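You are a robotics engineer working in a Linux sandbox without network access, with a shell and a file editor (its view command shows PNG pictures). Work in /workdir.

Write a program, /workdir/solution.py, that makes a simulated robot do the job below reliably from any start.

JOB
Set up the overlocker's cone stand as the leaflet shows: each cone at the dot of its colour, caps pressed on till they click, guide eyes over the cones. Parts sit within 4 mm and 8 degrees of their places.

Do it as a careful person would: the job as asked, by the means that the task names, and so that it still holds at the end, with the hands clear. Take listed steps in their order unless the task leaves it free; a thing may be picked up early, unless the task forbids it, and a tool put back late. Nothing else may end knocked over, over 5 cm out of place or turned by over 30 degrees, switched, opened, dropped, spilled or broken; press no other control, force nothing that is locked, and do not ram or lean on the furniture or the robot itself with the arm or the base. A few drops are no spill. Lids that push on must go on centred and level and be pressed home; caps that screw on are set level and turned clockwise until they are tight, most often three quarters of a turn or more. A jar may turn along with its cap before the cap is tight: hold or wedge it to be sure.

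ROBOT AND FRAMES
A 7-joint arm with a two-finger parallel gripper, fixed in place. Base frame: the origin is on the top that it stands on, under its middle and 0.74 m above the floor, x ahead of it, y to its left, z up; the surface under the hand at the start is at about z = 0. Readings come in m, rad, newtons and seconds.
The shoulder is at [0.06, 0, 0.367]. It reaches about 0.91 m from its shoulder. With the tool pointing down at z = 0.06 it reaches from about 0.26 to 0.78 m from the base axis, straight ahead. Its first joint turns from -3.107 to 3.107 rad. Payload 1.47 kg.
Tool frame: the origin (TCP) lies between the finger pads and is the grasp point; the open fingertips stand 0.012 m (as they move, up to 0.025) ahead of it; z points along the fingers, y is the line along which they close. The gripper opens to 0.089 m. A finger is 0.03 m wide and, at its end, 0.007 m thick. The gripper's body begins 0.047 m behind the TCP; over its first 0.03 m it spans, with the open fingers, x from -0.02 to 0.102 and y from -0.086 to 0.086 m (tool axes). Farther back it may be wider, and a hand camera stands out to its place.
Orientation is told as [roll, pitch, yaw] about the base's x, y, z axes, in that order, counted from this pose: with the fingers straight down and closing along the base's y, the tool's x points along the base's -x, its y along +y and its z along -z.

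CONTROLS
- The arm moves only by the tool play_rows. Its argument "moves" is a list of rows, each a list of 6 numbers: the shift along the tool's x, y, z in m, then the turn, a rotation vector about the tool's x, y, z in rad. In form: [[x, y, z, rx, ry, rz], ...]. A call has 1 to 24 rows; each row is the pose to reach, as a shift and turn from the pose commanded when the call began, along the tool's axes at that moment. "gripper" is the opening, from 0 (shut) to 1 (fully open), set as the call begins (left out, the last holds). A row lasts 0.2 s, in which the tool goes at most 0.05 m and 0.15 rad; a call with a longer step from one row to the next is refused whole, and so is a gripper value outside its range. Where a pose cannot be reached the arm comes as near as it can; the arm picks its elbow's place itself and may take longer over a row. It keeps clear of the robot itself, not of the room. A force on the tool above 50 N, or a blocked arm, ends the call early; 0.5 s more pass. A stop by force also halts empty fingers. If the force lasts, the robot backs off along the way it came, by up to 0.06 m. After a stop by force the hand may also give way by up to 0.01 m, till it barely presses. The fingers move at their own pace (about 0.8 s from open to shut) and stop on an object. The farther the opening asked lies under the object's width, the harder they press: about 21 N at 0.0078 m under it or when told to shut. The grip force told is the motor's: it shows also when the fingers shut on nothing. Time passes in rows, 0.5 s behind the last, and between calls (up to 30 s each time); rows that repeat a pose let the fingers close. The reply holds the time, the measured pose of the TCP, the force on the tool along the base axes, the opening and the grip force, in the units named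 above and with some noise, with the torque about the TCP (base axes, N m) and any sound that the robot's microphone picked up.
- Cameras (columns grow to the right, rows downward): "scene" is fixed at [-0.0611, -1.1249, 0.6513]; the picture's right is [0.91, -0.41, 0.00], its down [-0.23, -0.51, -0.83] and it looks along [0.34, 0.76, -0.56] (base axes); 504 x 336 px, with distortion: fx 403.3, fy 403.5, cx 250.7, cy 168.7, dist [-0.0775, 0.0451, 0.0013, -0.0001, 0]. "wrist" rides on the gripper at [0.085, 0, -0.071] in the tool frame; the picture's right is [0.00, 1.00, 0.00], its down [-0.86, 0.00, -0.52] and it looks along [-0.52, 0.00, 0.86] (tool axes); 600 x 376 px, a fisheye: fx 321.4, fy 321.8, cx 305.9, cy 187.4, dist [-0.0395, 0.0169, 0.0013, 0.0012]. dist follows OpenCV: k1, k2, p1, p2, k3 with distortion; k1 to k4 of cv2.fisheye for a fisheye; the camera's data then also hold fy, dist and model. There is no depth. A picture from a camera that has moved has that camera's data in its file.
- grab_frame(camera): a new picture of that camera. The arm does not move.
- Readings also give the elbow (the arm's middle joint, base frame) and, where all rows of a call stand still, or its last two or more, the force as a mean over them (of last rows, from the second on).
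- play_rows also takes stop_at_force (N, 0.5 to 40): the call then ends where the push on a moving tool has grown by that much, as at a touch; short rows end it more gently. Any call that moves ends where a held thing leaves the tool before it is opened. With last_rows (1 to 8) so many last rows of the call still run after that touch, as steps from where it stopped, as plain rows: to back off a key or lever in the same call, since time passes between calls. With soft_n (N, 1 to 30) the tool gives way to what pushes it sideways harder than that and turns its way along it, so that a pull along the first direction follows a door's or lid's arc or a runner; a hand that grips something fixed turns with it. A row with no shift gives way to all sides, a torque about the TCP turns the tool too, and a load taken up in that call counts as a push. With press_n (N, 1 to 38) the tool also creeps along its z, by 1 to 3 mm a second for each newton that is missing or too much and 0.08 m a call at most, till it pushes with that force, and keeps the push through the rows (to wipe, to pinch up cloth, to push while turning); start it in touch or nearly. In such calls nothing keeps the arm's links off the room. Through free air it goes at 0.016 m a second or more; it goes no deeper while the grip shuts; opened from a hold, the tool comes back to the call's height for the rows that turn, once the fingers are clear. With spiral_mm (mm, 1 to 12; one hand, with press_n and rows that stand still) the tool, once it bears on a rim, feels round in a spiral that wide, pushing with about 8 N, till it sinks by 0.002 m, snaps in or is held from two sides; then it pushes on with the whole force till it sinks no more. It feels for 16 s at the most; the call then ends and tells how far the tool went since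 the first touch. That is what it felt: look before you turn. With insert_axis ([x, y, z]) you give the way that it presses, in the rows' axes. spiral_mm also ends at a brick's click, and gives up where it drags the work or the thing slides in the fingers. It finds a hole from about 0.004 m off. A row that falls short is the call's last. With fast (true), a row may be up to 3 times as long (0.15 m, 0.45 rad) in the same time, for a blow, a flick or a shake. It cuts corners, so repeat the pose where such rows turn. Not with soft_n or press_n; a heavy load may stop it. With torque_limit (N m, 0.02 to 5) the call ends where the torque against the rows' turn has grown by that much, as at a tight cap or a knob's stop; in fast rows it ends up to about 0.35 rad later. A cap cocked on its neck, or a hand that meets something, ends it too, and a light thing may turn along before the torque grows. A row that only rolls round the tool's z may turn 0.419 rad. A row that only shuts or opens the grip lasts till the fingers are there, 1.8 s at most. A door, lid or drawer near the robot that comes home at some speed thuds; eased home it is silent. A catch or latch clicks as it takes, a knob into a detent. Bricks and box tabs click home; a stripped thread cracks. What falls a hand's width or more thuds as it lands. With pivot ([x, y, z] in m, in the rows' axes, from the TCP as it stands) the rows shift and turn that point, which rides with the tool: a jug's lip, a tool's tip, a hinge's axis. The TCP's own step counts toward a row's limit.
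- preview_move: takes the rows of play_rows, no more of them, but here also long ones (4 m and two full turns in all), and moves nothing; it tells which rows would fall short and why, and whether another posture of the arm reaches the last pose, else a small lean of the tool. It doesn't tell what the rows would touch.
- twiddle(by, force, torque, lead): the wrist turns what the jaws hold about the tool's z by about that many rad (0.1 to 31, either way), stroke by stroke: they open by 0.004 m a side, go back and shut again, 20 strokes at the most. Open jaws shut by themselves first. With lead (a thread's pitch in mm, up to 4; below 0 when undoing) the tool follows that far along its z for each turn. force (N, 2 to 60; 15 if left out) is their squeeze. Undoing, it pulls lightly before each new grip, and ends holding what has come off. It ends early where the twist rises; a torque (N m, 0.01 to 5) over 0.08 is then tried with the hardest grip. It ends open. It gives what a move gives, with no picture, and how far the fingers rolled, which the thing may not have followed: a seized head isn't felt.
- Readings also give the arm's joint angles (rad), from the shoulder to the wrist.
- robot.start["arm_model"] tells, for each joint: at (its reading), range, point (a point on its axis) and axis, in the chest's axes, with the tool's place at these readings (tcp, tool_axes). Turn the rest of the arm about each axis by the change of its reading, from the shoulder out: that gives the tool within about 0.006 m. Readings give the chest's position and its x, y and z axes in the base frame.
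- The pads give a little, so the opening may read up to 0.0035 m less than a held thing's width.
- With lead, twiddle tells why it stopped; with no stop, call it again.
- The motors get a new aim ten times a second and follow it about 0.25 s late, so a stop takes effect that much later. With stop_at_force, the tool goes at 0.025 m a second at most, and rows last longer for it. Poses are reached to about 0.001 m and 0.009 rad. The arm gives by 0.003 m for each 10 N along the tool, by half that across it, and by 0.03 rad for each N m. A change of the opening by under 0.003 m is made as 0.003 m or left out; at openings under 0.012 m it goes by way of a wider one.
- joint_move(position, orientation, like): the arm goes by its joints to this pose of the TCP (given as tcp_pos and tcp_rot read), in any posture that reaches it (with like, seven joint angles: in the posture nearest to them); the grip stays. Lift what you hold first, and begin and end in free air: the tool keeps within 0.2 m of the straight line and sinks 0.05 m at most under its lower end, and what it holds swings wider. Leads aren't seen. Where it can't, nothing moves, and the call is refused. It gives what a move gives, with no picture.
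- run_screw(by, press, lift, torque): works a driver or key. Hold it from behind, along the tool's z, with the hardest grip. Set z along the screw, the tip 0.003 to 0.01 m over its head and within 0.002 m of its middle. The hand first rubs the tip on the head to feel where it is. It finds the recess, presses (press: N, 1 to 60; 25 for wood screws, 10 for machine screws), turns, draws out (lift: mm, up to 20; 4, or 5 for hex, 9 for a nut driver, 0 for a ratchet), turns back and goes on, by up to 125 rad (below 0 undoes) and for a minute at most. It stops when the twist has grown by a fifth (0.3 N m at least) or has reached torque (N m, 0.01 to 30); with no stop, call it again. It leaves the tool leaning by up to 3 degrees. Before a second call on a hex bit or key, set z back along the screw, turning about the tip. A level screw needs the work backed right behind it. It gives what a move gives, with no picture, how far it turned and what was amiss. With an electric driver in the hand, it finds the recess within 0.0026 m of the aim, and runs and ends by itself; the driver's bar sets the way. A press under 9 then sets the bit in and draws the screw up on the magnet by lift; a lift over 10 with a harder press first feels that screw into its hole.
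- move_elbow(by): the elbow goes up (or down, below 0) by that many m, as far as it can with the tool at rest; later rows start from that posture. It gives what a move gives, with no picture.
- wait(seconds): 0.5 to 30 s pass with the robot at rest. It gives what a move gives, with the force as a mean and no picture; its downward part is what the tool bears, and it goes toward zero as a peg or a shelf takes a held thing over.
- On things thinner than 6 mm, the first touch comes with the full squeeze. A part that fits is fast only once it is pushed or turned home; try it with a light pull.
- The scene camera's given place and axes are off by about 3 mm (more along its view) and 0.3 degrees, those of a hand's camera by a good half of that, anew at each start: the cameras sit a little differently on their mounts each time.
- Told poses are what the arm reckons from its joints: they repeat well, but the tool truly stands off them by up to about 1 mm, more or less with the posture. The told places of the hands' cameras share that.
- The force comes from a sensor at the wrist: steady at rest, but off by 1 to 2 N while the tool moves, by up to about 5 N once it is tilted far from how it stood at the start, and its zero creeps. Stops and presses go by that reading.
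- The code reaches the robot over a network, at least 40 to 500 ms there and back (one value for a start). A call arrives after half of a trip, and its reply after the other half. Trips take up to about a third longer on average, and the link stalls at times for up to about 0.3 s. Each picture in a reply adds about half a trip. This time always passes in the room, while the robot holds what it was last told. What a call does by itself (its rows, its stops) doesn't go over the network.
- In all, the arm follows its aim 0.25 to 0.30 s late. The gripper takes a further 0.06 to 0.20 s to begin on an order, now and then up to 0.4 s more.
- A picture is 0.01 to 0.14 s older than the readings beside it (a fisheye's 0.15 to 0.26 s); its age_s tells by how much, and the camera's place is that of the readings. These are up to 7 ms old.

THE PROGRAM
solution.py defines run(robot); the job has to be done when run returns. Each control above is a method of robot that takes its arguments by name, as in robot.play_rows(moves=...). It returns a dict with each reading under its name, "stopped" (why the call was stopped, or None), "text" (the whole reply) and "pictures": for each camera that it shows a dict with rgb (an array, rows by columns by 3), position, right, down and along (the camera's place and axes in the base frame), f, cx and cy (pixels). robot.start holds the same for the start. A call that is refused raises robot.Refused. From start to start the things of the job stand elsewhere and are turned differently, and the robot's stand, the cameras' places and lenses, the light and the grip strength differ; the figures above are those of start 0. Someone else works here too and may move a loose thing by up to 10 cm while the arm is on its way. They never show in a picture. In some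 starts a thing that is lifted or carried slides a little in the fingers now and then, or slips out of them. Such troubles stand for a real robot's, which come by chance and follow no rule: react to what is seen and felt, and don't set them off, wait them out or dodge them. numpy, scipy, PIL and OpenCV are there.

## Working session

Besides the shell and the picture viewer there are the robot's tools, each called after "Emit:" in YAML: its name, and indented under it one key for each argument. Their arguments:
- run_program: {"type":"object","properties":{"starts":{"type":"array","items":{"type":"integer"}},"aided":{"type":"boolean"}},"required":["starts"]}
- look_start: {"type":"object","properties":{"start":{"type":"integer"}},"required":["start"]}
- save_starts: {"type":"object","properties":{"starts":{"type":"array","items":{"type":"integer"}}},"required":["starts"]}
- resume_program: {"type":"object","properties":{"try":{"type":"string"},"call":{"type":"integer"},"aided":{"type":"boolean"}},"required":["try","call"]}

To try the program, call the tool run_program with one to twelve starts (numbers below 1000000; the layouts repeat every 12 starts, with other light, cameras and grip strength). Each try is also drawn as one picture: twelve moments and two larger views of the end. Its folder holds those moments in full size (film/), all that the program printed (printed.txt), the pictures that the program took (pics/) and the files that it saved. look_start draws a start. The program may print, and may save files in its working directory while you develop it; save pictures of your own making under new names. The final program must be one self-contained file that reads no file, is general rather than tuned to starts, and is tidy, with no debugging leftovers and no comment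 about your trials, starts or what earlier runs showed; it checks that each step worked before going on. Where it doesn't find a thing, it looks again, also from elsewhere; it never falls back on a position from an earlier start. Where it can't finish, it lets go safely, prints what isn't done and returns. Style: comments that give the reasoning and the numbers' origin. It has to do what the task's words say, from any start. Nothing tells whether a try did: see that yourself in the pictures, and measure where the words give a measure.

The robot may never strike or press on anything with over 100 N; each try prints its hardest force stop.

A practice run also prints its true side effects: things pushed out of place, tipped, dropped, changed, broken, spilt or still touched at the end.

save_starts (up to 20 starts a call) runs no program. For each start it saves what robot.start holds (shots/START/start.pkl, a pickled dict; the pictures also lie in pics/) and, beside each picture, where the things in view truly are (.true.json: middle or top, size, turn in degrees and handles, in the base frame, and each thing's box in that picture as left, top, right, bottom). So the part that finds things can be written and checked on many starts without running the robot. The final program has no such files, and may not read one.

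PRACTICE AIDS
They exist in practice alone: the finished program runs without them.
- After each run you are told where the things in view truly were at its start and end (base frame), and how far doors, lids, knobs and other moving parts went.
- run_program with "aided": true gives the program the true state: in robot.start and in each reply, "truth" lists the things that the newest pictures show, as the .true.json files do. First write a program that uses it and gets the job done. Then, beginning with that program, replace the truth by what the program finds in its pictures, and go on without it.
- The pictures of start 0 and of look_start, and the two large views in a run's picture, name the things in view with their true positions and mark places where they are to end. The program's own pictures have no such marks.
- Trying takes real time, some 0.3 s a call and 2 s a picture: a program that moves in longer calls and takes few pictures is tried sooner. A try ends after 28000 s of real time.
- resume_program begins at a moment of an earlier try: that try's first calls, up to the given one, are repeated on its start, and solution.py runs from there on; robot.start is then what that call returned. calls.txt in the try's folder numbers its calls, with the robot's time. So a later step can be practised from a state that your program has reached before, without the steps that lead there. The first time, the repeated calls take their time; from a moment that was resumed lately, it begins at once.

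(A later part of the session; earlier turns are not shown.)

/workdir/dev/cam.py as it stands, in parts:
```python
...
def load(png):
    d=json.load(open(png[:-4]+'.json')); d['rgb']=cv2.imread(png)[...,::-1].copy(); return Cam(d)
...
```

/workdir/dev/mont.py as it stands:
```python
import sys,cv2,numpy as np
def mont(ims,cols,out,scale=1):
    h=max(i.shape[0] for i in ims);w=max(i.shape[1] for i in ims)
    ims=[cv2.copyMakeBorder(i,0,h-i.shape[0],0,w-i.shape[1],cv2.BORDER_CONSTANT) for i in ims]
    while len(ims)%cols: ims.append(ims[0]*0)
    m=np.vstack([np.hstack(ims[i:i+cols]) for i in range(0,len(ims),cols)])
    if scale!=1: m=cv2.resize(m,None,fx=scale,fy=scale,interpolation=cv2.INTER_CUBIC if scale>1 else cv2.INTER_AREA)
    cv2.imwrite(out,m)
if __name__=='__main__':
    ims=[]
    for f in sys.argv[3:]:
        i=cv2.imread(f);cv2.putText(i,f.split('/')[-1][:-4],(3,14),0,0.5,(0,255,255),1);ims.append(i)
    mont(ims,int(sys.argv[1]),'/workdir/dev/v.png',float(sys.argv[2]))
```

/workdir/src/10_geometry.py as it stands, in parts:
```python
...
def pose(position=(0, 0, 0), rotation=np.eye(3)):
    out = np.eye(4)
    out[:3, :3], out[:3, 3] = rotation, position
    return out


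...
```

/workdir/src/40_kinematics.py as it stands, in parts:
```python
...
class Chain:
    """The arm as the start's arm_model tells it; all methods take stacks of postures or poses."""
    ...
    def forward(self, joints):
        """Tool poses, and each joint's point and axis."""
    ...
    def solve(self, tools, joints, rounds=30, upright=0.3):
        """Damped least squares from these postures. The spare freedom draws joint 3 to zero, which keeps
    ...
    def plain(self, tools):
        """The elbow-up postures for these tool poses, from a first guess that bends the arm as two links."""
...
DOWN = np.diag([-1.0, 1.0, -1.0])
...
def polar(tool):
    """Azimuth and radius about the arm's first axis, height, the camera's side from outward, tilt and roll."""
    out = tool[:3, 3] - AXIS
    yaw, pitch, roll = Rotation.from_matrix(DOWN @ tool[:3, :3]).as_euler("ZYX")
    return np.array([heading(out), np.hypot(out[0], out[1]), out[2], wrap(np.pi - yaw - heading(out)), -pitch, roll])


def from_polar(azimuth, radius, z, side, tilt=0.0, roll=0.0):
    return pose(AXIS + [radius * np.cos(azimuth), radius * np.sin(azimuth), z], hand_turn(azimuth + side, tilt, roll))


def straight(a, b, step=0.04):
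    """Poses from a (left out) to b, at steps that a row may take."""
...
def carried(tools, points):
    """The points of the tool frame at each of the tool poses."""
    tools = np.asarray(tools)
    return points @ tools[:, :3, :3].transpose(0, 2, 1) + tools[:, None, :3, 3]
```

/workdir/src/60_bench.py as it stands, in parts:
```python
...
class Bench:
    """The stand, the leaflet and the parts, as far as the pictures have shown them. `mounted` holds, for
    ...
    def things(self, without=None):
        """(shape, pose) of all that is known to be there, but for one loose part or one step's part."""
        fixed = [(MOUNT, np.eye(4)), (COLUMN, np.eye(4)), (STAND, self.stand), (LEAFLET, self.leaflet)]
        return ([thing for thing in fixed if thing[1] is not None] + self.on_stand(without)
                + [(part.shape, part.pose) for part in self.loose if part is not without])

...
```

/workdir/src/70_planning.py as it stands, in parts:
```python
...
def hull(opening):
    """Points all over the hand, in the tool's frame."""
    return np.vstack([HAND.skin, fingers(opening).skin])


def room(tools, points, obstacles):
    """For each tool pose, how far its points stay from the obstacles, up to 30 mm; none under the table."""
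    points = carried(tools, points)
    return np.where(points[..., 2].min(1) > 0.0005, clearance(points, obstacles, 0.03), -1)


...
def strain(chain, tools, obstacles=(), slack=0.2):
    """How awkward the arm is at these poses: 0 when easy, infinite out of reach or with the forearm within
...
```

```bash
cd /workdir && cat src/60_bench.py; cat dev/lib.py; ls shots | tr '\n' ' '; ls runs | tail -20
```

```text
# ---------------------------------------------------------------- what stands where

# Standard deviations of shift and turn for a fit: of a round thing flat on the table, of any other, of a
# thing left free, and of the arm's own reckoning of where its camera is.
STANDS_ROUND = (0.01, 0.01, 1e-5, 1e-5, 1e-5, 1e-5)
STANDS_FLAT = (0.01, 0.01, 1e-5, 1e-5, 1e-5, 0.1)
MAST_STANDS = (0.002, 0.002, 0.0005, 0.008, 0.008, 0.03)
LIES, LEANS = (0.005, 0.005, 1e-5, 1e-5, 1e-5, 0.15), (0.005, 0.005, 0.005, 0.15, 0.15, 0.15)
FREE = (0.01, 0.01, 0.01, 0.03, 0.03, 0.03)
RECKONING = (0.0006, 0.0006, 0.0006, 0.001, 0.001, 0.001)

ROUND = ("pad", "holder", "cone", "cap")
COUNT = {"block": 1, "mast": 1, "cone": 4, "bar": 1, "pad": 4, "holder": 4, "cap": 4}
# The leaflet's steps in their order, each as the kind of part and its pin.
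STEPS = [(kind, pin) for kind in ROUND for pin in range(4)] + [("mast", None), ("bar", None)]
# Height of each part's foot in its place, and where it first meets its pin, socket or mast. Holders and
# cones stand on the 8 mm pads; the mast reaches 14 mm into the bar.
SEATS = {"pad": PLATE_TOP, "holder": PLATE_TOP + 0.008, "cone": PLATE_TOP + 0.008, "cap": PIN_SHOULDER,
         "mast": PLATE_TOP, "bar": PLATE_TOP + MAST_LENGTH - 0.014}
ENTRIES = {**dict.fromkeys(ROUND, PIN_TOP), "mast": SOCKET_TOP, "bar": PLATE_TOP + MAST_LENGTH}
CATCHES = {**ENTRIES, **dict.fromkeys(("holder", "cone"), PIN_SHOULDER)}
# Turns in degrees to try on a first guess: the block is spotted without its turn, the bar without its side.
YAWS = {"block": range(0, 90, 10), "bar": (-2, 0, 2, 178, 180, 182), "mast": (-2, 0, 2)}
# The ways in which a part can come to rest, the handiest first. Cones, holders and caps lie on two rims of
# unlike size. The bar also rests on its end, on its back with the eyes up, and upside down.
RESTS = {kind: [turn(*spin) for spin in spins] for kind, spins in {
    "pad": [(0, 0, 0), (0, np.pi / 2, 0)],
    "holder": [(0, 0, 0), (0, 1.79, 0), (0, np.pi, 0)],
    "cone": [(0, 0, 0), (0, 1.65, 0), (0, np.pi, 0)],
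    "cap": [(0, 0, 0), (0, 1.96, 0), (0, np.pi, 0)],
    "mast": [(0, np.pi / 2, 0)],
    "bar": [(0, 0, 0), (0, np.pi / 2, 0), (0, -np.pi / 2, 0), (-np.pi / 2, 0, 0), (np.pi, 0, 0)]}.items()}
# With an edge, an end or the eyes up on the 14 mm plate or on something twice as high.
TIPPED = {kind: [turn(*spin) for spin in spins] for kind, spins in {
    "pad": [(0, 0.3, 0)],
    "mast": [(0, np.pi / 2 + tip, 0) for tip in (-0.14, -0.07, 0.07, 0.14)],
    "bar": [(np.pi + tip, 0, 0) for tip in (-0.27, 0.27)]}.items()}
END_FOR_END = pose(MAST_LENGTH * UP, turn(y=np.pi))


def laid(shape, rotation, over, level=0.0):
    """The pose at which the shape, so turned, has its middle over a place and its lowest point at a level."""
    corner = np.r_[(over[:2] - (rotation @ shape.centre)[:2]), level - (shape.skin @ rotation[2]).min()]
    return pose(corner, rotation)


def right_way_up(kind, where, views):
    """False for a bar that shows the black mouth of its socket although this pose has that face down."""
    if kind != "bar" or where[2, 2] < 0.5:
        return True
    top = apply(where, (0, 0, 0.0177 - SOCKET_TOP))
    steps = [HOLE.step_in(views, pose(top + move))[0] for move in grid(0.006, 0.003)]
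    note("   hole", np.min(steps))
    return not np.min(steps) < -0.7


class Part:
    """A loose part. One that does not stand upright on the bare table (the mast: on its block) is `astray`,
    and keeps the views and the kind of doubt with which it was fitted."""

    def __init__(self, kind, where, hue=0.0, support=1.0, merit=1.0, doubt=None, views=()):
        self.kind, self.shape, self.pose, self.hue = kind, SHAPES[kind], where, hue
        self.support, self.merit = support, merit
        self.astray, self.doubt, self.views = doubt is not None, doubt, list(views)

    @property
    def middle(self):
        return apply(self.pose, self.shape.centre)

    def refit(self, views, blockers):
        """Fits a part that is astray. The mast lies on a face; its glints would only mislead about that."""
        doubt = np.multiply(self.doubt, (1, 1, 1, 0.05 if self.kind == "mast" else 1, 1, 1))
        return fit(views, self.shape, self.pose, doubt, blockers, axes=turn(z=heading(self.pose[:3, 2])),
                   pivot=self.shape.centre)


class Bench:
    """The stand, the leaflet and the parts, as far as the pictures have shown them. `mounted` holds, for
    each step done, the part's pose on the stand; `gaps` are places where a part was lost sight of."""

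    def __init__(self):
        self.stand = self.leaflet = None
        self.hues, self.loose, self.homes, self.gaps, self.mounted = [], [], [], [], {}
        # The camera's true seat against its told one, and the covariance of that and of the stand's pose.
        # The seat is told to about 2 mm, twice that along the view, and 0.004 rad.
        self.mount, self.doubt = np.eye(4), np.diag([0.002, 0.002] + [0.004] * 4 + [0] * 6) ** 2

    def on_stand(self, without=None):
        return [(SHAPES[step[0]], self.stand @ where) for step, where in self.mounted.items() if step != without]

    def things(self, without=None):
        """(shape, pose) of all that is known to be there, but for one loose part or one step's part."""
        fixed = [(MOUNT, np.eye(4)), (COLUMN, np.eye(4)), (STAND, self.stand), (LEAFLET, self.leaflet)]
        return ([thing for thing in fixed if thing[1] is not None] + self.on_stand(without)
                + [(part.shape, part.pose) for part in self.loose if part is not without])

    def all(self, kind):
        return [part for part in self.loose if part.kind == kind]

    def seat(self, step):
        """Where the step's part belongs, in the stand's frame. The mast has play, and the bar follows its top."""
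        kind, pin = step
        if kind == "bar":
            top = apply(self.mounted["mast", None], MAST_LENGTH * UP)
            return pose((top[0], top[1], SEATS[kind]))
        return pose((0, SOCKET_Y, SEATS[kind]) if pin is None else (PIN_X[pin], 0, SEATS[kind]))

    def find_stand(self, views):
        """The plate shows as a pale slab; its pins, dots and socket tell which way round it stands."""
        found = sorted((hit for view in views for hit in LOOKS["stand"].spot(view, (0.3, 0), 0.8, 0.007)),
                       key=lambda hit: -hit[0])
        guesses = [where @ pose(rotation=turn(z=flip)) @ pose((0, -STAND.centre[1], 0))
                   for (_, where), flip in itertools.product(found[:3], (0, np.pi))]
        fits = []
        for guess, view in itertools.product(guesses, views):
            load = [(SHAPES[step[0]], guess @ where) for step, where in self.mounted.items()]
            fits.append(fit([view], STAND, search([view], STAND, guess, load, grid(0.014, 0.002)), STANDS_FLAT, load))
        best = max(fits, key=lambda one: one.support * one.seen, default=Fit(None))
        note("find stand", best.support, best.seen)
        if best.support > 0.7:
            self.stand = best.pose
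            self.loosen(0.02)
        return best.support > 0.7

    def loosen(self, by):
        """Allows for the stand having moved by about that much, also at the ends of its 0.3 m."""
        self.doubt[6:, 6:] += np.diag([by, by, 0, 0, 0, by / 0.15]) ** 2

    def sight_stand(self, view, blockers=()):
        """Fits the stand in one picture of the hand's camera; False if the picture speaks against it. A
        good fit updates both the stand's place and the camera's seat, as in a Kalman filter."""
        view.pose, blockers = view.told @ self.mount, self.on_stand() + list(blockers)
        found = fit([view], STAND, self.stand, FREE, blockers, reaches=(6, 4, 3, 2, 2, 1.5))
        if found.support < 0.85 or self.doubt[6, 6] > 0.002 ** 2:
            guess = search([view], STAND, self.stand, blockers, grid(0.012, 0.0015))
            found = max(found, fit([view], STAND, guess, FREE, blockers, reaches=(6, 4, 3, 2, 2, 1.5)),
                        key=lambda one: one.support)
        miss = np.r_[(found.pose - self.stand)[:3, 3], rotvec(found.pose[:3, :3] @ self.stand[:3, :3].T)]
        note("sight stand support %.2f seen %.2f" % (found.support, found.seen), miss * 1e3)
        if found.support > 0.75 and found.seen > 0.25:
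            axes = view.pose[:3, :3]
            lever = np.cross(axes.T, found.pose[:3, 3] - view.eye).T
            slope = np.c_[-np.block([[axes, lever], [0 * axes, axes]]), np.eye(6)]
            noise = found.spread + np.diag(RECKONING) ** 2
            # Four standard deviations off, it is the stand that has moved.
            if np.any(miss[:2] ** 2 > 16 * np.diag(slope @ self.doubt @ slope.T + noise)[:2]):
                self.loosen(0.005)
            gain = self.doubt @ slope.T @ np.linalg.inv(slope @ self.doubt @ slope.T + noise)
            step, self.doubt = gain @ miss, self.doubt - gain @ slope @ self.doubt
            self.mount = self.mount @ pose(step[:3], turn(*step[3:6]))
            self.stand = pose(self.stand[:3, 3] + step[6:9], turn(z=step[11]) @ self.stand[:3, :3])
            view.pose = view.told @ self.mount
        return found.support > 0.7 or found.seen < 0.1

    def read_stand(self, views):
        """Reads the dots' hues and finds the leaflet, which stands somewhere behind the stand."""
        self.hues = [hue_of(DOT.step_in(views, self.stand @ pose((x, DOT_Y, 0)))) for x in PIN_X]
        fits = []
        for yaw in np.linspace(-0.24, 0.24, 13):
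            guess = self.stand @ pose((0, 0.19, 0.005), turn(z=yaw) @ turn(x=-LEAFLET_LEAN))
            guess = search(views, LEAFLET, guess, [], grid(0.12, 0.004, self.stand[:3, 0], 0.7 * self.stand[:3, 1]))
            fits.append(fit(views, LEAFLET, guess, (0.02, 0.02, 0.003, 0.02, 1e-5, 0.1), axes=self.stand[:3, :3]))
        self.leaflet = max(fits, key=lambda one: one.support).pose
        note("hues", np.degrees(self.hues), "leaflet", max(one.support for one in fits))

    def seated(self, step, views):
        """The pose on the stand of the step's part, if the views show it within the task's 4 mm and 8
        degrees of its place. A cap stands 3 mm higher until it is pressed."""
        (kind, pin), seat, blockers = step, self.stand @ self.seat(step), self.things(step)
        doubt = (0.001, 0.001, 0.001) + ((0.008, 0.008, 1e-5) if kind in ROUND else (0.015, 0.015, 0.02))
        found = max((fit(views, SHAPES[kind], shifted(seat, rise * UP), doubt, blockers)
                     for rise in ((0, 0.003) if kind == "cap" else (0,))), key=lambda one: one.support)
        off, angle = gap(found.pose, seat)
        # Black on dark felt, half of a holder's outline may not show; with no holder, a tenth of it finds edges.
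        shown = found.support > (0.33 if kind == "holder" else 0.53)
        # Among the stand's own edges, those of a cone or of the thin mast can be found by chance. So the cone
        # has to show its dot's colour, and the socket must not show its hole, which is darker by 0.9 or more.
        if kind == "cone":
            shown &= same_hue(hue_of(LOOKS[kind].step_in(views, seat, blockers)), self.hues[pin])
        if kind == "mast":
            hole = HOLE.step_in(views, self.stand @ pose((0, SOCKET_Y, 0)), self.on_stand(step))[0]
            shown &= found.support > 0.8 if np.isnan(hole) else hole > -0.5
        note("seated", step, "support %.2f seen %.2f" % (found.support, found.seen), (found.pose - seat)[:3, 3] * 1e3, angle)
        if shown and off < (0.006 if kind == "cap" else 0.004) and angle < np.radians(8):
            return inverse(self.stand) @ found.pose if kind == "mast" else self.seat(step)

    def confirm(self, kind, guess, views, without=None, reach=0.006, yaws=(0,)):
        """The part that stands upright within reach of the guess, if outline and colours both bear it out."""
        shape, look, blockers = SHAPES[kind], LOOKS[kind], self.things(without)
        views = [view for view in views if self.covers(view, kind, guess, without)]
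        if not views:
            return None
        moves = grid(reach, reach / 10, guess[:3, 0] * (2 if kind == "bar" else 1), guess[:3, 1])
        guesses = [search(views, shape, guess @ pose(rotation=turn(z=yaw)), blockers, moves) for yaw in np.radians(yaws)]
        found = max((fit(views, shape, guess, STANDS_ROUND if kind in ROUND else STANDS_FLAT, blockers)
                     for guess in guesses), key=lambda one: one.support)
        steps = [look.steps(view, found.pose, blockers) for view in views]
        likeness = max((look.likeness(step).mean() for step in steps if len(step) >= 4), default=0)
        note("   confirm", kind, found.pose[:2, 3], "moved %.1f" % (1e3 * gap(found.pose, guess)[0]), len(views), "support %.2f like %.2f" % (found.support, likeness))
        # In the hand's shadow the colours are weak; a very clean outline then has to do.
        if found.support > 0.55 and found.support + min(likeness, 0.3) > 0.85 and right_way_up(kind, found.pose, views):
            hue = hue_of(look.step_in(views, found.pose, blockers))
            return Part(kind, found.pose, hue, found.support, found.support + likeness / 5)

    def confirm_mast(self, views, reach):
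        """The mast, which is too thin to spot from above, in its block. Failing that, it may stand on the block
        within reach of the hole, but then most of it has to be in view."""
        shape, blockers = SHAPES["mast"], self.things()
        for block, (level, play, seen) in itertools.product(self.all("block"), ((MAST_REST, 0, 0), (BLOCK_TOP, reach, 0.5))):
            guess = search(views, shape, shifted(block.pose, level * UP), blockers, grid(play, 0.001))
            found = fit(views, shape, guess, MAST_STANDS, blockers)
            note("   mast in block", found.support, found.seen, found.pose[:3, 3], (found.pose - block.pose)[:2, 3])
            if found.support > 0.6 and found.seen > seen and gap(found.pose, guess)[0] < 0.004:
                return Part("mast", found.pose, merit=found.support + 0.2)

    def confirm_astray(self, kind, guess, views):
        """The likeliest pose of a part that lies near the guess: at rest in any of its ways, on the table,
        on a pad or on the plate, or else leaning. Its merit is the support of its outline."""
        shape, blockers, over = SHAPES[kind], self.things(), guess[:3, 3] + 0.025 * UP
        views = sorted((view for view in views if view.shows(over[None], blockers)[0]),
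                       key=lambda view: np.linalg.norm(view.eye - over))[:4]
        # Its height shows only in pictures from different places.
        if not views or np.ptp([view.eye for view in views], axis=0).max() < 0.08:
            return None
        raised = clearance(guess[None, None, :3, 3], blockers, 0.2)[0] < shape.radius
        moves = grid(0.016, 0.002, guess[:3, 0] * (1 if kind in ROUND else 3.5), guess[:3, 1])

        def scored(rotation, level):
            where = laid(shape, rotation, over, level)
            outlines = [Outline(view, shape, where, blockers) for view in views]
            # A pose that is mostly hidden must not win by its few points.
            score = (sum(one.best_shift(moves) for one in outlines if len(one.points))
                     / sum(len(one.points) + 0.2 * one.all for one in outlines))
            return np.max(score), shifted(where, moves[np.argmax(score)])

        guesses = []
        for rest, level in (list(itertools.product(RESTS[kind], (0, 0.008, PLATE_TOP) if raised else (0,)))
                            + [(rest, 0) for rest in TIPPED.get(kind, ()) if raised]):
            yaws = YAWS[kind] if kind not in ROUND else range(0, 360, 15) if abs(rest[2, 2]) < 0.99 else (0,)
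            guesses += sorted((scored(guess[:3, :3] @ turn(z=yaw) @ rest, level) for yaw in np.radians(yaws)),
                              key=lambda one: -one[0])[:2]
        parts = []
        for (_, where), doubt in itertools.product(sorted(guesses, key=lambda one: -one[0])[:10], (LIES, LEANS)):
            found = Part(kind, where, doubt=doubt).refit(views, blockers)
            # Nothing floats, or reaches deep into the table or its neighbours.
            outer, inner = (apply(found.pose, shape.centre + share * (shape.skin - shape.centre)) for share in (1, 0.7))
            outer, inner = (min(points[:, 2].min(), clearance(points[None], blockers)[0]) for points in (outer, inner))
            likely = outer < 0.004 and inner > -0.001 and right_way_up(kind, found.pose, views)
            # A free fit always finds a little more support.
            merit = found.support * min(1, found.seen + 0.5) - 0.07 * (doubt is LEANS) - 0.3 * (not likely)
            parts.append(Part(kind, found.pose, merit=merit, doubt=doubt, views=views))
        part = max(parts, key=lambda one: one.merit)
        part.hue = hue_of(LOOKS[kind].step_in(views, pose(part.middle - LOOKS[kind].level * UP), blockers))
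        note("   astray", kind, guess[:2, 3], part.middle, "lean %.0f" % np.degrees(lean_of(part.pose)), len(views), "merit %.2f" % part.merit, "free" if part.doubt is LEANS else "")
        return None if kind == "cone" and np.isnan(part.hue) else part

    def covers(self, view, kind, where, without=None, spokes=4):
        """Whether the view would show such a part there: near enough, and that many of its 12 sides."""
        return (np.linalg.norm(view.eye - where[:3, 3]) < 0.65
                and len(LOOKS[kind].steps(view, where, self.things(without))) >= spokes)

    def in_plain_view(self, part, view, spokes):
        return not part.astray and part.kind != "mast" and self.covers(view, part.kind, part.pose, part, spokes)

    def missing(self, kind):
        return COUNT[kind] - len(self.all(kind)) - sum(step[0] == kind for step in self.mounted)

    def lose(self, part):
        """Forgets a part that is not where it was; the mast goes with its block."""
        self.loose = [other for other in self.loose if other is not part
                      and not (part.kind == "block" and other.kind == "mast" and not other.astray)]
        self.gaps.append(part.middle)

    def recheck(self, part, views):
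        """Corrects a loose part's place from the views; False if it is not there any more."""
        blockers = self.things(part)
        if part.astray:
            found, both = part.refit(views, blockers), part.refit(part.views + views, blockers)
            note("   recheck astray", found.support, found.seen, both.support, (both.pose - part.pose)[:3, 3] * 1e3, gap(both.pose, part.pose)[1])
            seen = both if found.support > 0.5 else None
        elif part.kind == "mast":
            found = fit(views, part.shape, part.pose, MAST_STANDS, blockers)
            note("   mast", found.support, (found.pose - part.pose)[:3, 3] * 1e3)
            seen = found if found.support > 0.55 else None
        else:
            seen = self.confirm(part.kind, part.pose, views, part)
        if seen:
            part.pose = seen.pose
        else:
            self.lose(part)
        return bool(seen)

    def review(self, views):
        """Checks the loose parts that these views show well."""
        for part in list(self.loose):
            if any(self.in_plain_view(part, view, 9) for view in views):
                self.recheck(part, views)

    def guesses(self, kind, views, middle, reach, anywhere):
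        """The likeliest distinct places for such a part. `anywhere` takes in the stand's plate."""
        cell = 0.003 if kind in ROUND else 0.004
        hits = [(score, where, view) for view in views for score, where in LOOKS[kind].spot(view, middle, reach, cell, anywhere)]
        taken = [thing for thing in self.things() if not (anywhere and thing[0] is STAND)]
        found = []
        for _, where, view in sorted(hits, key=lambda hit: -hit[0]):
            centre = (where[:3, 3] + LOOKS[kind].level * UP)[None]
            if (len(found) < (13 if anywhere else 3 * COUNT[kind] + 1) and all(gap(where, other)[0] > 0.015 for other in found)
                    and clearance(centre[None], taken)[0] > 0.006 and view.shows(centre, taken)[0]):
                found.append(where)
        return found

    def find_missing(self, views, middle, reach, least=0.0):
        """Adds the best new finds, as many as are missing. Given `least`, the merit asked of them, parts
        that are astray count too; an upright one wins by its colours unless they fit much better."""
        for kind in filter(self.missing, COUNT):
            found = [self.confirm_mast(views, 0.02)] if kind == "mast" else []
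            guesses = self.guesses(kind, views, middle, reach, bool(least)) if least or kind != "mast" else []
            if least and least < 0.7 and kind == "cap":
                # White on the pale plate, a cap shows by its outline alone.
                guesses += [self.stand @ pose((x, y, 0)) for x in np.arange(-0.135, 0.14, 0.03) for y in (-0.035, -0.01, 0.015, 0.042)]
            for guess in guesses:
                upright = kind != "mast" and self.confirm(kind, guess, views, reach=0.016, yaws=YAWS.get(kind, (0,)))
                astray = least and kind in RESTS and self.confirm_astray(kind, guess, views)
                standing = upright and upright.support > (astray.merit - 0.08 if astray else 0.8 if least else 0)
                found.append(upright if standing else astray)
                if least and self.missing(kind) == 1 and found[-1] and found[-1].merit > 0.88:
                    break
            for part in sorted(filter(None, found), key=lambda part: -part.merit):
                others = [thing for thing in self.things() if not (part.astray and thing[0] is STAND)]
                if self.missing(kind) and part.merit > least and clearance(part.middle[None, None], others)[0] > 0:
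                    self.loose.append(part)

    def free_spots(self, without=None):
        """Roomy places in easy reach. Between the places where parts stood at first there is surely table."""
        spots = np.array([(a + b) / 2 for a, b in itertools.combinations_with_replacement(self.homes, 2)])
        merit = (clearance(spots[:, None] + 0.01 * UP, self.things(without), 0.15)
                 - 0.3 * np.abs(np.linalg.norm(spots - AXIS, axis=1) - 0.47))
        best = []
        for spot in spots[np.argsort(-merit)]:
            if len(best) < 4 and all(np.linalg.norm(spot - other) > 0.06 for other in best):
                best.append(spot)
        return best


class Load:
    """The part in the hand; `hold` is its pose in the tool's frame."""

    def __init__(self, part, tool, grip):
        self.part, self.grip, self.hold = part, grip, inverse(tool) @ part.pose
        if part.kind == "mast" and np.linalg.norm(self.hold[:3, 3]) < MAST_LENGTH / 2:
            # Its two ends are alike: the one in the fingers is the top.
            self.hold = self.hold @ END_FOR_END
        # The fingers bring the part to their middle as they shut.
        self.hold[1, 3] -= apply(self.hold, (grip.floor + grip.depth) * UP)[1]


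import glob,json,os,sys,pickle,time
_files=sorted(glob.glob('/workdir/src/*.py'))
def note(*a): pass
for _f in _files: exec(compile(open(_f).read(),_f,'exec'))
from mont import mont
np.set_printoptions(precision=4,suppress=True,linewidth=200)
def pic(png):
    d=json.load(open(png[:-4]+'.json')); d['rgb']=cv2.imread(png)[...,::-1].copy(); return d
_a=np.array([-0.5164,0,0.8564]);_a/=np.linalg.norm(_a)
CAM_IN_TOOL=pose([0.085,0,-0.071],np.array([[0,1,0],np.cross(_a,[0,1,0]),_a]).T)
def loadview(png,width=0.0888):
    v=View(pic(png)); v.name=png
    if v.fisheye:
        v.tool=v.told@inverse(CAM_IN_TOOL)
        if 'fingers' in globals(): v.hand=[(fingers(width),v.tool)]
    return v
def runview(run,n,width=0.0888,cam='wrist'): return loadview(glob.glob('/workdir/runs/%03d_*/pics/%03d_%s.png'%(run,n,cam))[0],width)
def draw(view,items,s=3,blockers=(),box=None,pad=14,gain=1.0):
    im=cv2.resize(view.rgb.astype(np.uint8)[...,::-1],None,fx=s,fy=s,interpolation=cv2.INTER_CUBIC)
    im=(255*(im/255.)**(1/gain)).astype(np.uint8); allp=[]
    for shape,where in items:
        o=Outline(view,shape,where,[b for b in blockers if b[1] is not where])
        if not len(o.points): continue
        m,t=o.nearest_edges(1.5); allp.append(o.pixels)
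        for p,mm,tt in zip(o.pixels,m,t):
            c=(0,255,0) if tt>0.1 and abs(mm)<1 else (0,0,255)
            cv2.circle(im,tuple(int(round(x)) for x in (p+.5)*s-.5),1 if s>2 else 0,c,-1)
    if box and allp:
        P=np.vstack(allp);lo=np.maximum(P.min(0)-pad,0).astype(int)*s;hi=(P.max(0)+pad).astype(int)*s
        im=im[lo[1]:hi[1],lo[0]:hi[0]]
    return im
0 1 10 11 2 3 4 5 6 7 8 9 020_start30
020_start31
020_start32
020_start34
020_start35
021_start31
022_start31
023_start31
024_start30
024_start37
024_start38
024_start39
024_start40
024_start41
024_start43
024_start44
024_start45
024_start46
024_start47
024_start48
```

```bash
cd /workdir && head -c 2500 runs/024_start45/log.txt; echo; head -5 runs/024_start45/calls.txt; cat dev/tail_log.py
```

```text
no route True [-0.032   0.45    0.36   -3.1115 -0.      0.    ]
no route True [-0.032   0.45    0.36   -3.1115 -0.      0.    ]
no route True [-0.032   0.45    0.45   -3.1115 -0.      0.    ]
  1 grab_frame {'camera': 'scene'} 
  2 grab_frame {'camera': 'wrist'} 
find stand 0.9320987654320988 1.0
no route True [-0.032   0.45    0.36   -3.1115 -0.      0.    ]
no route True [-0.032   0.45    0.36   -3.1115 -0.      0.    ]
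no route True [-0.032   0.45    0.45   -3.1115 -0.      0.    ]
  3 preview_move  {'would fall short': 'row 7, 8, 9, 10, 11, 12, 13, 14 (row 7: joint 7 at its end (1 is at the shoulder); short by 0.015 m and 0.105 rad; another posture of the arm reaches the last pose)'}
no route False [-0.3516  0.4903  0.3226 -1.7076 -0.3792  0.    ]
no route True [-0.032   0.45    0.36   -3.1115 -0.      0.    ]
no route True [-0.032   0.45    0.36   -3.1115 -0.      0.    ]
no route True [-0.032   0.45    0.45   -3.1115 -0.      0.    ]
  4 preview_move  {'would fall short': 'row 8, 9, 10, 11, 12, 13, 14, 15, 16, 17, 18, 19, 20, 21 (row 8: joint 7 at its end (1 is at the shoulder); short by 0.006 m and 0.07 rad; another posture of the arm reaches the last pose)'}
no route False [-0.3832  0.4538  0.3202 -0.8761 -0.4259  0.    ]
no route True [-0.032   0.45    0.36   -3.1115 -0.      0.    ]
no route True [-0.032   0.45    0.36   -3.1115 -0.      0.    ]
no route True [-0.032   0.45    0.45   -3.1115 -0.      0.    ]
  5 preview_move  {'would fall short': "row 7, 8, 9, 10, 11, 12, 13, 14, 15, 16, 17, 18, 19, 20, 21, 22, 23, 24 (row 7: the arm would meet the robot's body; short by 0.005 m and 0.07 rad; another posture of the arm reaches the last pose)"}
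no route False [-0.4592  0.439   0.3197  0.     -0.4375 -0.    ]
no route True [-0.032   0.45    0.36   -3.1115 -0.      0.    ]
no route True [-0.032   0.45    0.36   -3.1115 -0.      0.    ]
no route True [-0.032   0.45    0.45   -3.1115 -0.      0.    ]
  6 preview_move  {'would fall short': 'row 6, 7, 8, 9, 10, 11, 12, 13, 14 (row 6: joint 7 at its end (1 is at the shoulder); short by 0.022 m and 0.105 rad; another posture of the arm reaches the last pose)'}
no route False [-0.3709  0.5898  0.3222 -1.6883 -0.3858  0.    ]
no route True [-0.032   0.45    0.36   -3.1115 -0.      0.    ]
no route True [-0.032   0.45    0.36   -3.1115 -0.      0.    ]
no route True [-0.032   0.45    0.45   -3.1115 -0.      0.    ]
  7 preview_move  {'would fall short': 'row 7, 8, 9, 10, 11, 12, 13, 14, 15, 16, 17, 18, 19 (r
1 0.9 s grab_frame
2 1.0 s grab_frame
3 3.8 s preview_move
4 4.9 s preview_move
5 6.0 s preview_move


# ---- dev logging
import json, time
_f=open('log.txt','w'); _t=open('truth.jsonl','w')
def note(*a): _f.write(' '.join(str(x) for x in a)+'\n'); _f.flush()
np.set_printoptions(precision=4,suppress=True,linewidth=220)
_STD=('t','tcp_pos','tcp_rot','contact_force','width','grip_force','joint angles','stopped','text','pictures','truth','moment','elbow','chest position','chest axes','arm_model',"joints allow a turn about the tool's z of",'taken','mean force')
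class Spy:
    def __init__(s,r): s._r=r; s.start=r.start; s.Refused=r.Refused; s.n=0
    def __getattr__(s,k):
        def f(**kw):
            try: o=getattr(s._r,k)(**kw)
            except Exception as e: note('  !',k,'refused',e); raise
            s.n+=1
            if k=='grab_frame' and o.get('truth'): _t.write(json.dumps({'n':s.n,'truth':o['truth']})+'\n'); _t.flush()
            opt={a:(round(b,3) if isinstance(b,float) else b) for a,b in kw.items() if a not in('moves','position','orientation','like','insert_axis')}
            ex={a:b for a,b in o.items() if a not in _STD}
            if 'tcp_pos' in o: note(' ',s.n,k,len(kw.get('moves',[])),opt or '',o['t'],o['tcp_pos'],o['tcp_rot'],'F',o.get('mean force',o['contact_force']),'w',o['width'],o['grip_force'],'q',np.round(o['joint angles'],2),(o['stopped'] or '')[:110],ex or '')
            else: note(' ',s.n,k,opt or '',ex or '')
            return o
        return f
_run=run
def run(robot):
    try: _run(robot)
    except Exception:
        import traceback; note(traceback.format_exc()); print('CRASH',traceback.format_exc()[-300:])
```

Emit:
save_starts:
  starts: [45,49,50,51,52,53,54,55,56,57,58,59,60,61,62,63,64,65,66,69]

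```text
shots/45: start.pkl, pics/000_scene.true.json, pics/000_wrist.true.json
shots/49: start.pkl, pics/000_scene.true.json, pics/000_wrist.true.json
shots/50: start.pkl, pics/000_scene.true.json, pics/000_wrist.true.json
shots/51: start.pkl, pics/000_scene.true.json, pics/000_wrist.true.json
shots/52: start.pkl, pics/000_scene.true.json, pics/000_wrist.true.json
shots/53: start.pkl, pics/000_scene.true.json, pics/000_wrist.true.json
shots/54: start.pkl, pics/000_scene.true.json, pics/000_wrist.true.json
shots/55: start.pkl, pics/000_scene.true.json, pics/000_wrist.true.json
shots/56: start.pkl, pics/000_scene.true.json, pics/000_wrist.true.json
shots/57: start.pkl, pics/000_scene.true.json, pics/000_wrist.true.json
shots/58: start.pkl, pics/000_scene.true.json, pics/000_wrist.true.json
shots/59: start.pkl, pics/000_scene.true.json, pics/000_wrist.true.json
shots/60: start.pkl, pics/000_scene.true.json, pics/000_wrist.true.json
shots/61: start.pkl, pics/000_scene.true.json, pics/000_wrist.true.json
shots/62: start.pkl, pics/000_scene.true.json, pics/000_wrist.true.json
shots/63: start.pkl, pics/000_scene.true.json, pics/000_wrist.true.json
shots/64: start.pkl, pics/000_scene.true.json, pics/000_wrist.true.json
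shots/65: start.pkl, pics/000_scene.true.json, pics/000_wrist.true.json
shots/66: start.pkl, pics/000_scene.true.json, pics/000_wrist.true.json
shots/69: start.pkl, pics/000_scene.true.json, pics/000_wrist.true.json
```

```bash
cd /workdir && cat > dev/starts_pose.py <<'EOF'
import sys; sys.path.insert(0,'/workdir/dev')
from lib import *
for k in sorted(map(int,os.listdir('shots')),key=lambda k:(k%12,k)):
    s=pickle.load(open(f'shots/{k}/start.pkl','rb'))
    tool=pose(s["tcp_pos"], Rotation.from_euler("xyz", s["tcp_rot"]).as_matrix() @ DOWN)
    print(k,k%12,polar(tool).round(2),np.round(s['joint angles'],2),np.round(s['tcp_rot'],2))
print(np.array(s['arm_model']['range']).T)
EOF
python3 dev/starts_pose.py
```

```text
0 0 [-1.32  0.51  0.34 -1.83 -0.   -0.  ] [-1.28  0.12 -0.04  1.84  0.    1.18  1.82] [ 0.  0. -0.]
60 0 [-0.77  0.33  0.33 -2.37 -0.    0.  ] [-0.88 -0.49  0.1   2.48  0.05  1.15  2.33] [ 0.  0. -0.]
1 1 [-0.47  0.41  0.33 -2.67 -0.    0.  ] [-0.91 -0.22  0.41  2.24  0.1   1.1   2.59] [0. 0. 0.]
49 1 [-0.51  0.37  0.28 -2.63 -0.    0.  ] [-1.03 -0.3   0.5   2.46  0.17  0.95  2.49] [0. 0. 0.]
61 1 [-0.64  0.41  0.37 -2.51 -0.    0.  ] [-0.83 -0.22  0.18  2.14  0.04  1.22  2.47] [0. 0. 0.]
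2 2 [-1.    0.35  0.33 -2.14 -0.   -0.  ] [-1.11 -0.4   0.1   2.41  0.04  1.13  2.11] [0. 0. 0.]
50 2 [ 0.6   0.46  0.37  2.54 -0.    0.  ] [ 0.51 -0.05  0.09  1.96  0.    1.23 -2.54] [0. 0. 0.]
62 2 [ 0.14  0.36  0.37  3.    0.   -0.  ] [ 1.44 -0.84 -0.96  2.26 -0.66  1.48 -2.39] [ 0. -0.  0.]
3 3 [-0.9   0.32  0.36 -2.25 -0.    0.  ] [-1.   -0.52  0.09  2.42  0.05  1.24  2.2 ] [-0.  0. -0.]
51 3 [-1.35  0.45  0.28 -1.79 -0.    0.  ] [-1.36  0.    0.01  2.19  0.    0.95  1.79] [0. 0. 0.]
63 3 [-0.36  0.41  0.33 -2.78 -0.    0.  ] [-1.02 -0.26  0.62  2.26  0.17  1.1   2.65] [0. 0. 0.]
4 4 [-1.11  0.48  0.29 -2.03 -0.    0.  ] [-1.09  0.07 -0.03  2.08  0.    0.99  2.03] [0. 0. 0.]
52 4 [-0.74  0.39  0.31 -2.4  -0.    0.  ] [-0.85 -0.25  0.1   2.35  0.03  1.04  2.38] [-0.  0.  0.]
64 4 [-0.73  0.43  0.28 -2.41 -0.    0.  ] [-0.8  -0.07  0.07  2.25  0.    0.96  2.41] [0. 0. 0.]
5 5 [-0.47  0.48  0.27 -2.68 -0.    0.  ] [-0.44  0.09 -0.03  2.09  0.    0.96  2.67] [0. 0. 0.]
53 5 [ 0.04  0.41  0.35  3.1  -0.    0.  ] [ 1.46 -0.7  -1.14  2.17 -0.64  1.36 -2.56] [0. 0. 0.]
65 5 [ 0.33  0.37  0.33  2.81 -0.   -0.  ] [ 1.3  -0.54 -0.84  2.36 -0.43  1.2  -2.44] [0. 0. 0.]
6 6 [ 0.36  0.41  0.32  2.78 -0.    0.  ] [ 1.7  -0.57 -1.17  2.24 -0.56  1.21 -2.32] [0. 0. 0.]
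54 6 [-0.07  0.4   0.33 -3.07 -0.    0.  ] [ 1.46  1.06 -1.98  2.18  0.92  1.58  2.31] [0. 0. 0.]
66 6 [-1.04  0.46  0.35 -2.1  -0.    0.  ] [-1.06 -0.03  0.02  2.02  0.    1.16  2.1 ] [0. 0. 0.]
7 7 [-0.26  0.4   0.32 -2.88 -0.    0.  ] [-1.81 -0.94  1.19  2.21  0.85  1.46  2.18] [0. 0. 0.]
55 7 [-0.27  0.4   0.28 -2.87  0.   -0.  ] [-1.82 -0.94  1.27  2.27  0.91  1.38  2.16] [ 0. -0. -0.]
8 8 [-1.14  0.34  0.36 -2.   -0.    0.  ] [-1.26 -0.48  0.1   2.39  0.05  1.23  1.95] [0. 0. 0.]
56 8 [ 0.44  0.34  0.27  2.7  -0.    0.  ] [ 1.08 -0.46 -0.61  2.59 -0.32  0.96 -2.44] [0. 0. 0.]
9 9 [-0.99  0.33  0.33 -2.15 -0.    0.  ] [-1.09 -0.46  0.09  2.48  0.04  1.12  2.11] [0. 0. 0.]
45 9 [-0.03  0.4   0.37 -3.11 -0.    0.  ] [ 1.4  -0.78 -1.09  2.15 -0.68  1.46 -2.59] [ 0.  0. -0.]
57 9 [-0.39  0.41  0.34 -2.76  0.    0.  ] [-0.92 -0.25  0.49  2.23  0.13  1.13  2.65] [ 0. -0. -0.]
69 9 [-0.81  0.36  0.33 -2.33 -0.    0.  ] [-0.9  -0.38  0.08  2.41  0.03  1.11  2.3 ] [0. 0. 0.]
10 10 [ 0.36  0.34  0.27  2.78 -0.    0.  ] [ 1.23 -0.57 -0.82  2.56 -0.47  1.04 -2.39] [0. 0. 0.]
58 10 [ 0.23  0.4   0.27  2.91 -0.    0.  ] [ 1.57 -0.51 -1.24  2.34 -0.56  1.06 -2.47] [-0.  0.  0.]
11 11 [-0.83  0.48  0.33 -2.31 -0.    0.  ] [-0.85  0.04  0.02  2.    0.    1.11  2.31] [0. 0. 0.]
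59 11 [-0.73  0.41  0.28 -2.41 -0.    0.  ] [-0.86 -0.15  0.13  2.33  0.02  0.96  2.4 ] [0. 0. 0.]
[[-3.0543 -2.0246 -3.0543 -0.0524 -3.0543 -1.6581 -3.0543]
 [ 3.0543  2.0595  3.0543  3.1591  3.0543  3.1067  3.0543]]
```

```bash
cd /workdir && cat > dev/starts_swing.py <<'EOF'
import sys; sys.path.insert(0,'/workdir/dev')
from lib import *
for k in sorted(map(int,os.listdir('shots')),key=lambda k:(k%12,k)):
    s=pickle.load(open(f'shots/{k}/start.pkl','rb'))
    q=np.array(s['joint angles']); 
    if abs(q[2])<0.45: continue
    ch=Chain(s)
    tool=pose(s["tcp_pos"], Rotation.from_euler("xyz", s["tcp_rot"]).as_matrix() @ DOWN)
    az,r,z,side,_,_=polar(tool)
    up=from_polar(az,0.45,0.36,side)
    for p in straight(tool,up,0.01): q=ch.solve(p[None],q[None],upright=0)[0][0]
    goal=from_polar(az,0.45,0.36,0); pl=ch.plain(goal[None])[0][0]
    way=ch.forward(np.linspace(q,pl,25))[0]
    print(k,np.round(q,2),'strain',strain(ch,[up],(),0.1).round(2),'stray %.2f'%np.linalg.norm(way[:,:3,3]-goal[:3,3],axis=1).max(),'minz %.2f'%way[:,2,3].min(),'hull minz %.2f'%carried(way,hull(0.089))[...,2].min(), 'room %.3f'%room(way,hull(0.089),Bench().things()).min())
EOF
python3 dev/starts_swing.py; grep -h -A3 '^swing' runs/024_start*/log.txt | grep -c refused; for d in runs/024_start*; do head -8 $d/log.txt | grep -E 'swing|refused' | cut -c1-150; done
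```

```text
49 [-1.06 -0.1   0.53  2.04  0.05  1.19  2.59] strain [0.13] stray 0.00 minz 0.36 hull minz 0.35 room 0.030
62 [ 1.75 -0.65 -1.3   2.   -0.64  1.39 -2.49] strain [inf] stray 0.09 minz 0.36 hull minz 0.35 room 0.030
63 [-1.04 -0.11  0.66  2.04  0.07  1.19  2.73] strain [0.14] stray 0.00 minz 0.36 hull minz 0.35 room 0.030
53 [ 1.63 -0.62 -1.3   2.   -0.61  1.37 -2.62] strain [inf] stray 0.08 minz 0.36 hull minz 0.35 room 0.030
65 [ 1.5  -0.2  -1.1   2.04 -0.19  1.2  -2.66] strain [0.14] stray 0.02 minz 0.36 hull minz 0.35 room 0.030
6 [ 1.87 -0.48 -1.3   2.02 -0.48  1.29 -2.4 ] strain [0.14] stray 0.06 minz 0.36 hull minz 0.35 room 0.030
54 [ 1.31  0.99 -1.91  1.96  0.91  1.62  2.36] strain [inf] stray 0.16 minz 0.21 hull minz 0.18 room 0.030
7 [-1.97 -0.86  1.27  1.98  0.81  1.52  2.24] strain [0.14] stray 0.12 minz 0.36 hull minz 0.35 room 0.030
55 [-1.97 -0.86  1.27  1.98  0.81  1.52  2.24] strain [0.14] stray 0.12 minz 0.36 hull minz 0.35 room 0.030
56 [ 1.18 -0.11 -0.71  2.04 -0.08  1.19 -2.64] strain [0.14] stray 0.00 minz 0.36 hull minz 0.35 room 0.030
45 [ 1.59 -0.69 -1.3   1.99 -0.67  1.41 -2.64] strain [inf] stray 0.10 minz 0.36 hull minz 0.35 room 0.030
57 [-0.93 -0.1   0.52  2.04  0.05  1.19  2.71] strain [0.14] stray 0.00 minz 0.36 hull minz 0.35 room 0.030
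10 [ 1.47 -0.18 -1.05  2.04 -0.16  1.2  -2.65] strain [0.14] stray 0.01 minz 0.36 hull minz 0.35 room 0.030
58 [ 1.71 -0.43 -1.29  2.02 -0.44  1.28 -2.56] strain [0.15] stray 0.05 minz 0.36 hull minz 0.35 room 0.030
1
swing [-1.94 -0.87  1.26  1.98  0.81  1.52  2.27] [-0.23 -0.08 -0.    2.04 -0.    1.19  2.9 ] 0.03
swing [-0.26 -0.09  0.02  2.04 -0.    1.18  2.91] [-0.23 -0.09 -0.    2.04 -0.    1.19  0.  ] 0.03
swing [ 1.81 -0.6  -1.3   2.   -0.59  1.36 -2.44] [ 0.23 -0.08  0.    2.04 -0.    1.19 -2.91] 0.03
swing [ 0.24 -0.09 -0.01  2.04 -0.    1.18 -2.91] [ 0.23 -0.08  0.    2.04 -0.    1.19  0.  ] 0.03
swing [-1.99 -0.82  1.28  1.98  0.78  1.5   2.23] [-0.3  -0.09 -0.    2.04  0.    1.19  2.84] 0.03
swing [-0.34 -0.08  0.03  2.04  0.01  1.19  2.83] [-0.3  -0.08 -0.    2.04  0.    1.19  0.  ] 0.03
swing [-1.31 -0.08  0.02  2.04  0.    1.19  1.85] [-1.29 -0.08 -0.    2.04  0.    1.19 -0.  ] 0.03
swing [ 0.97 -0.09  0.13  2.04  0.01  1.18 -2.04] [ 1.11 -0.09 -0.    2.04  0.    1.19 -0.  ] 0.03
swing [-0.63 -0.09 -0.08  2.04 -0.01  1.18  2.43] [-0.71 -0.08  0.    2.04 -0.    1.19  0.  ] 0.03
swing [ 0.55 -0.09  0.1   2.04  0.01  1.18 -2.5 ] [ 0.65 -0.08 -0.    2.04  0.    1.19 -0.  ] 0.03
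swing [-0.7  -0.09  0.01  2.04  0.    1.19  2.45] [-0.69 -0.09  0.    2.04  0.    1.19  0.  ] 0.03
swing [-1.5  -0.09  0.1   2.04  0.01  1.19  1.73] [-1.4  -0.08  0.    2.04  0.    1.19  0.  ] 0.03
```

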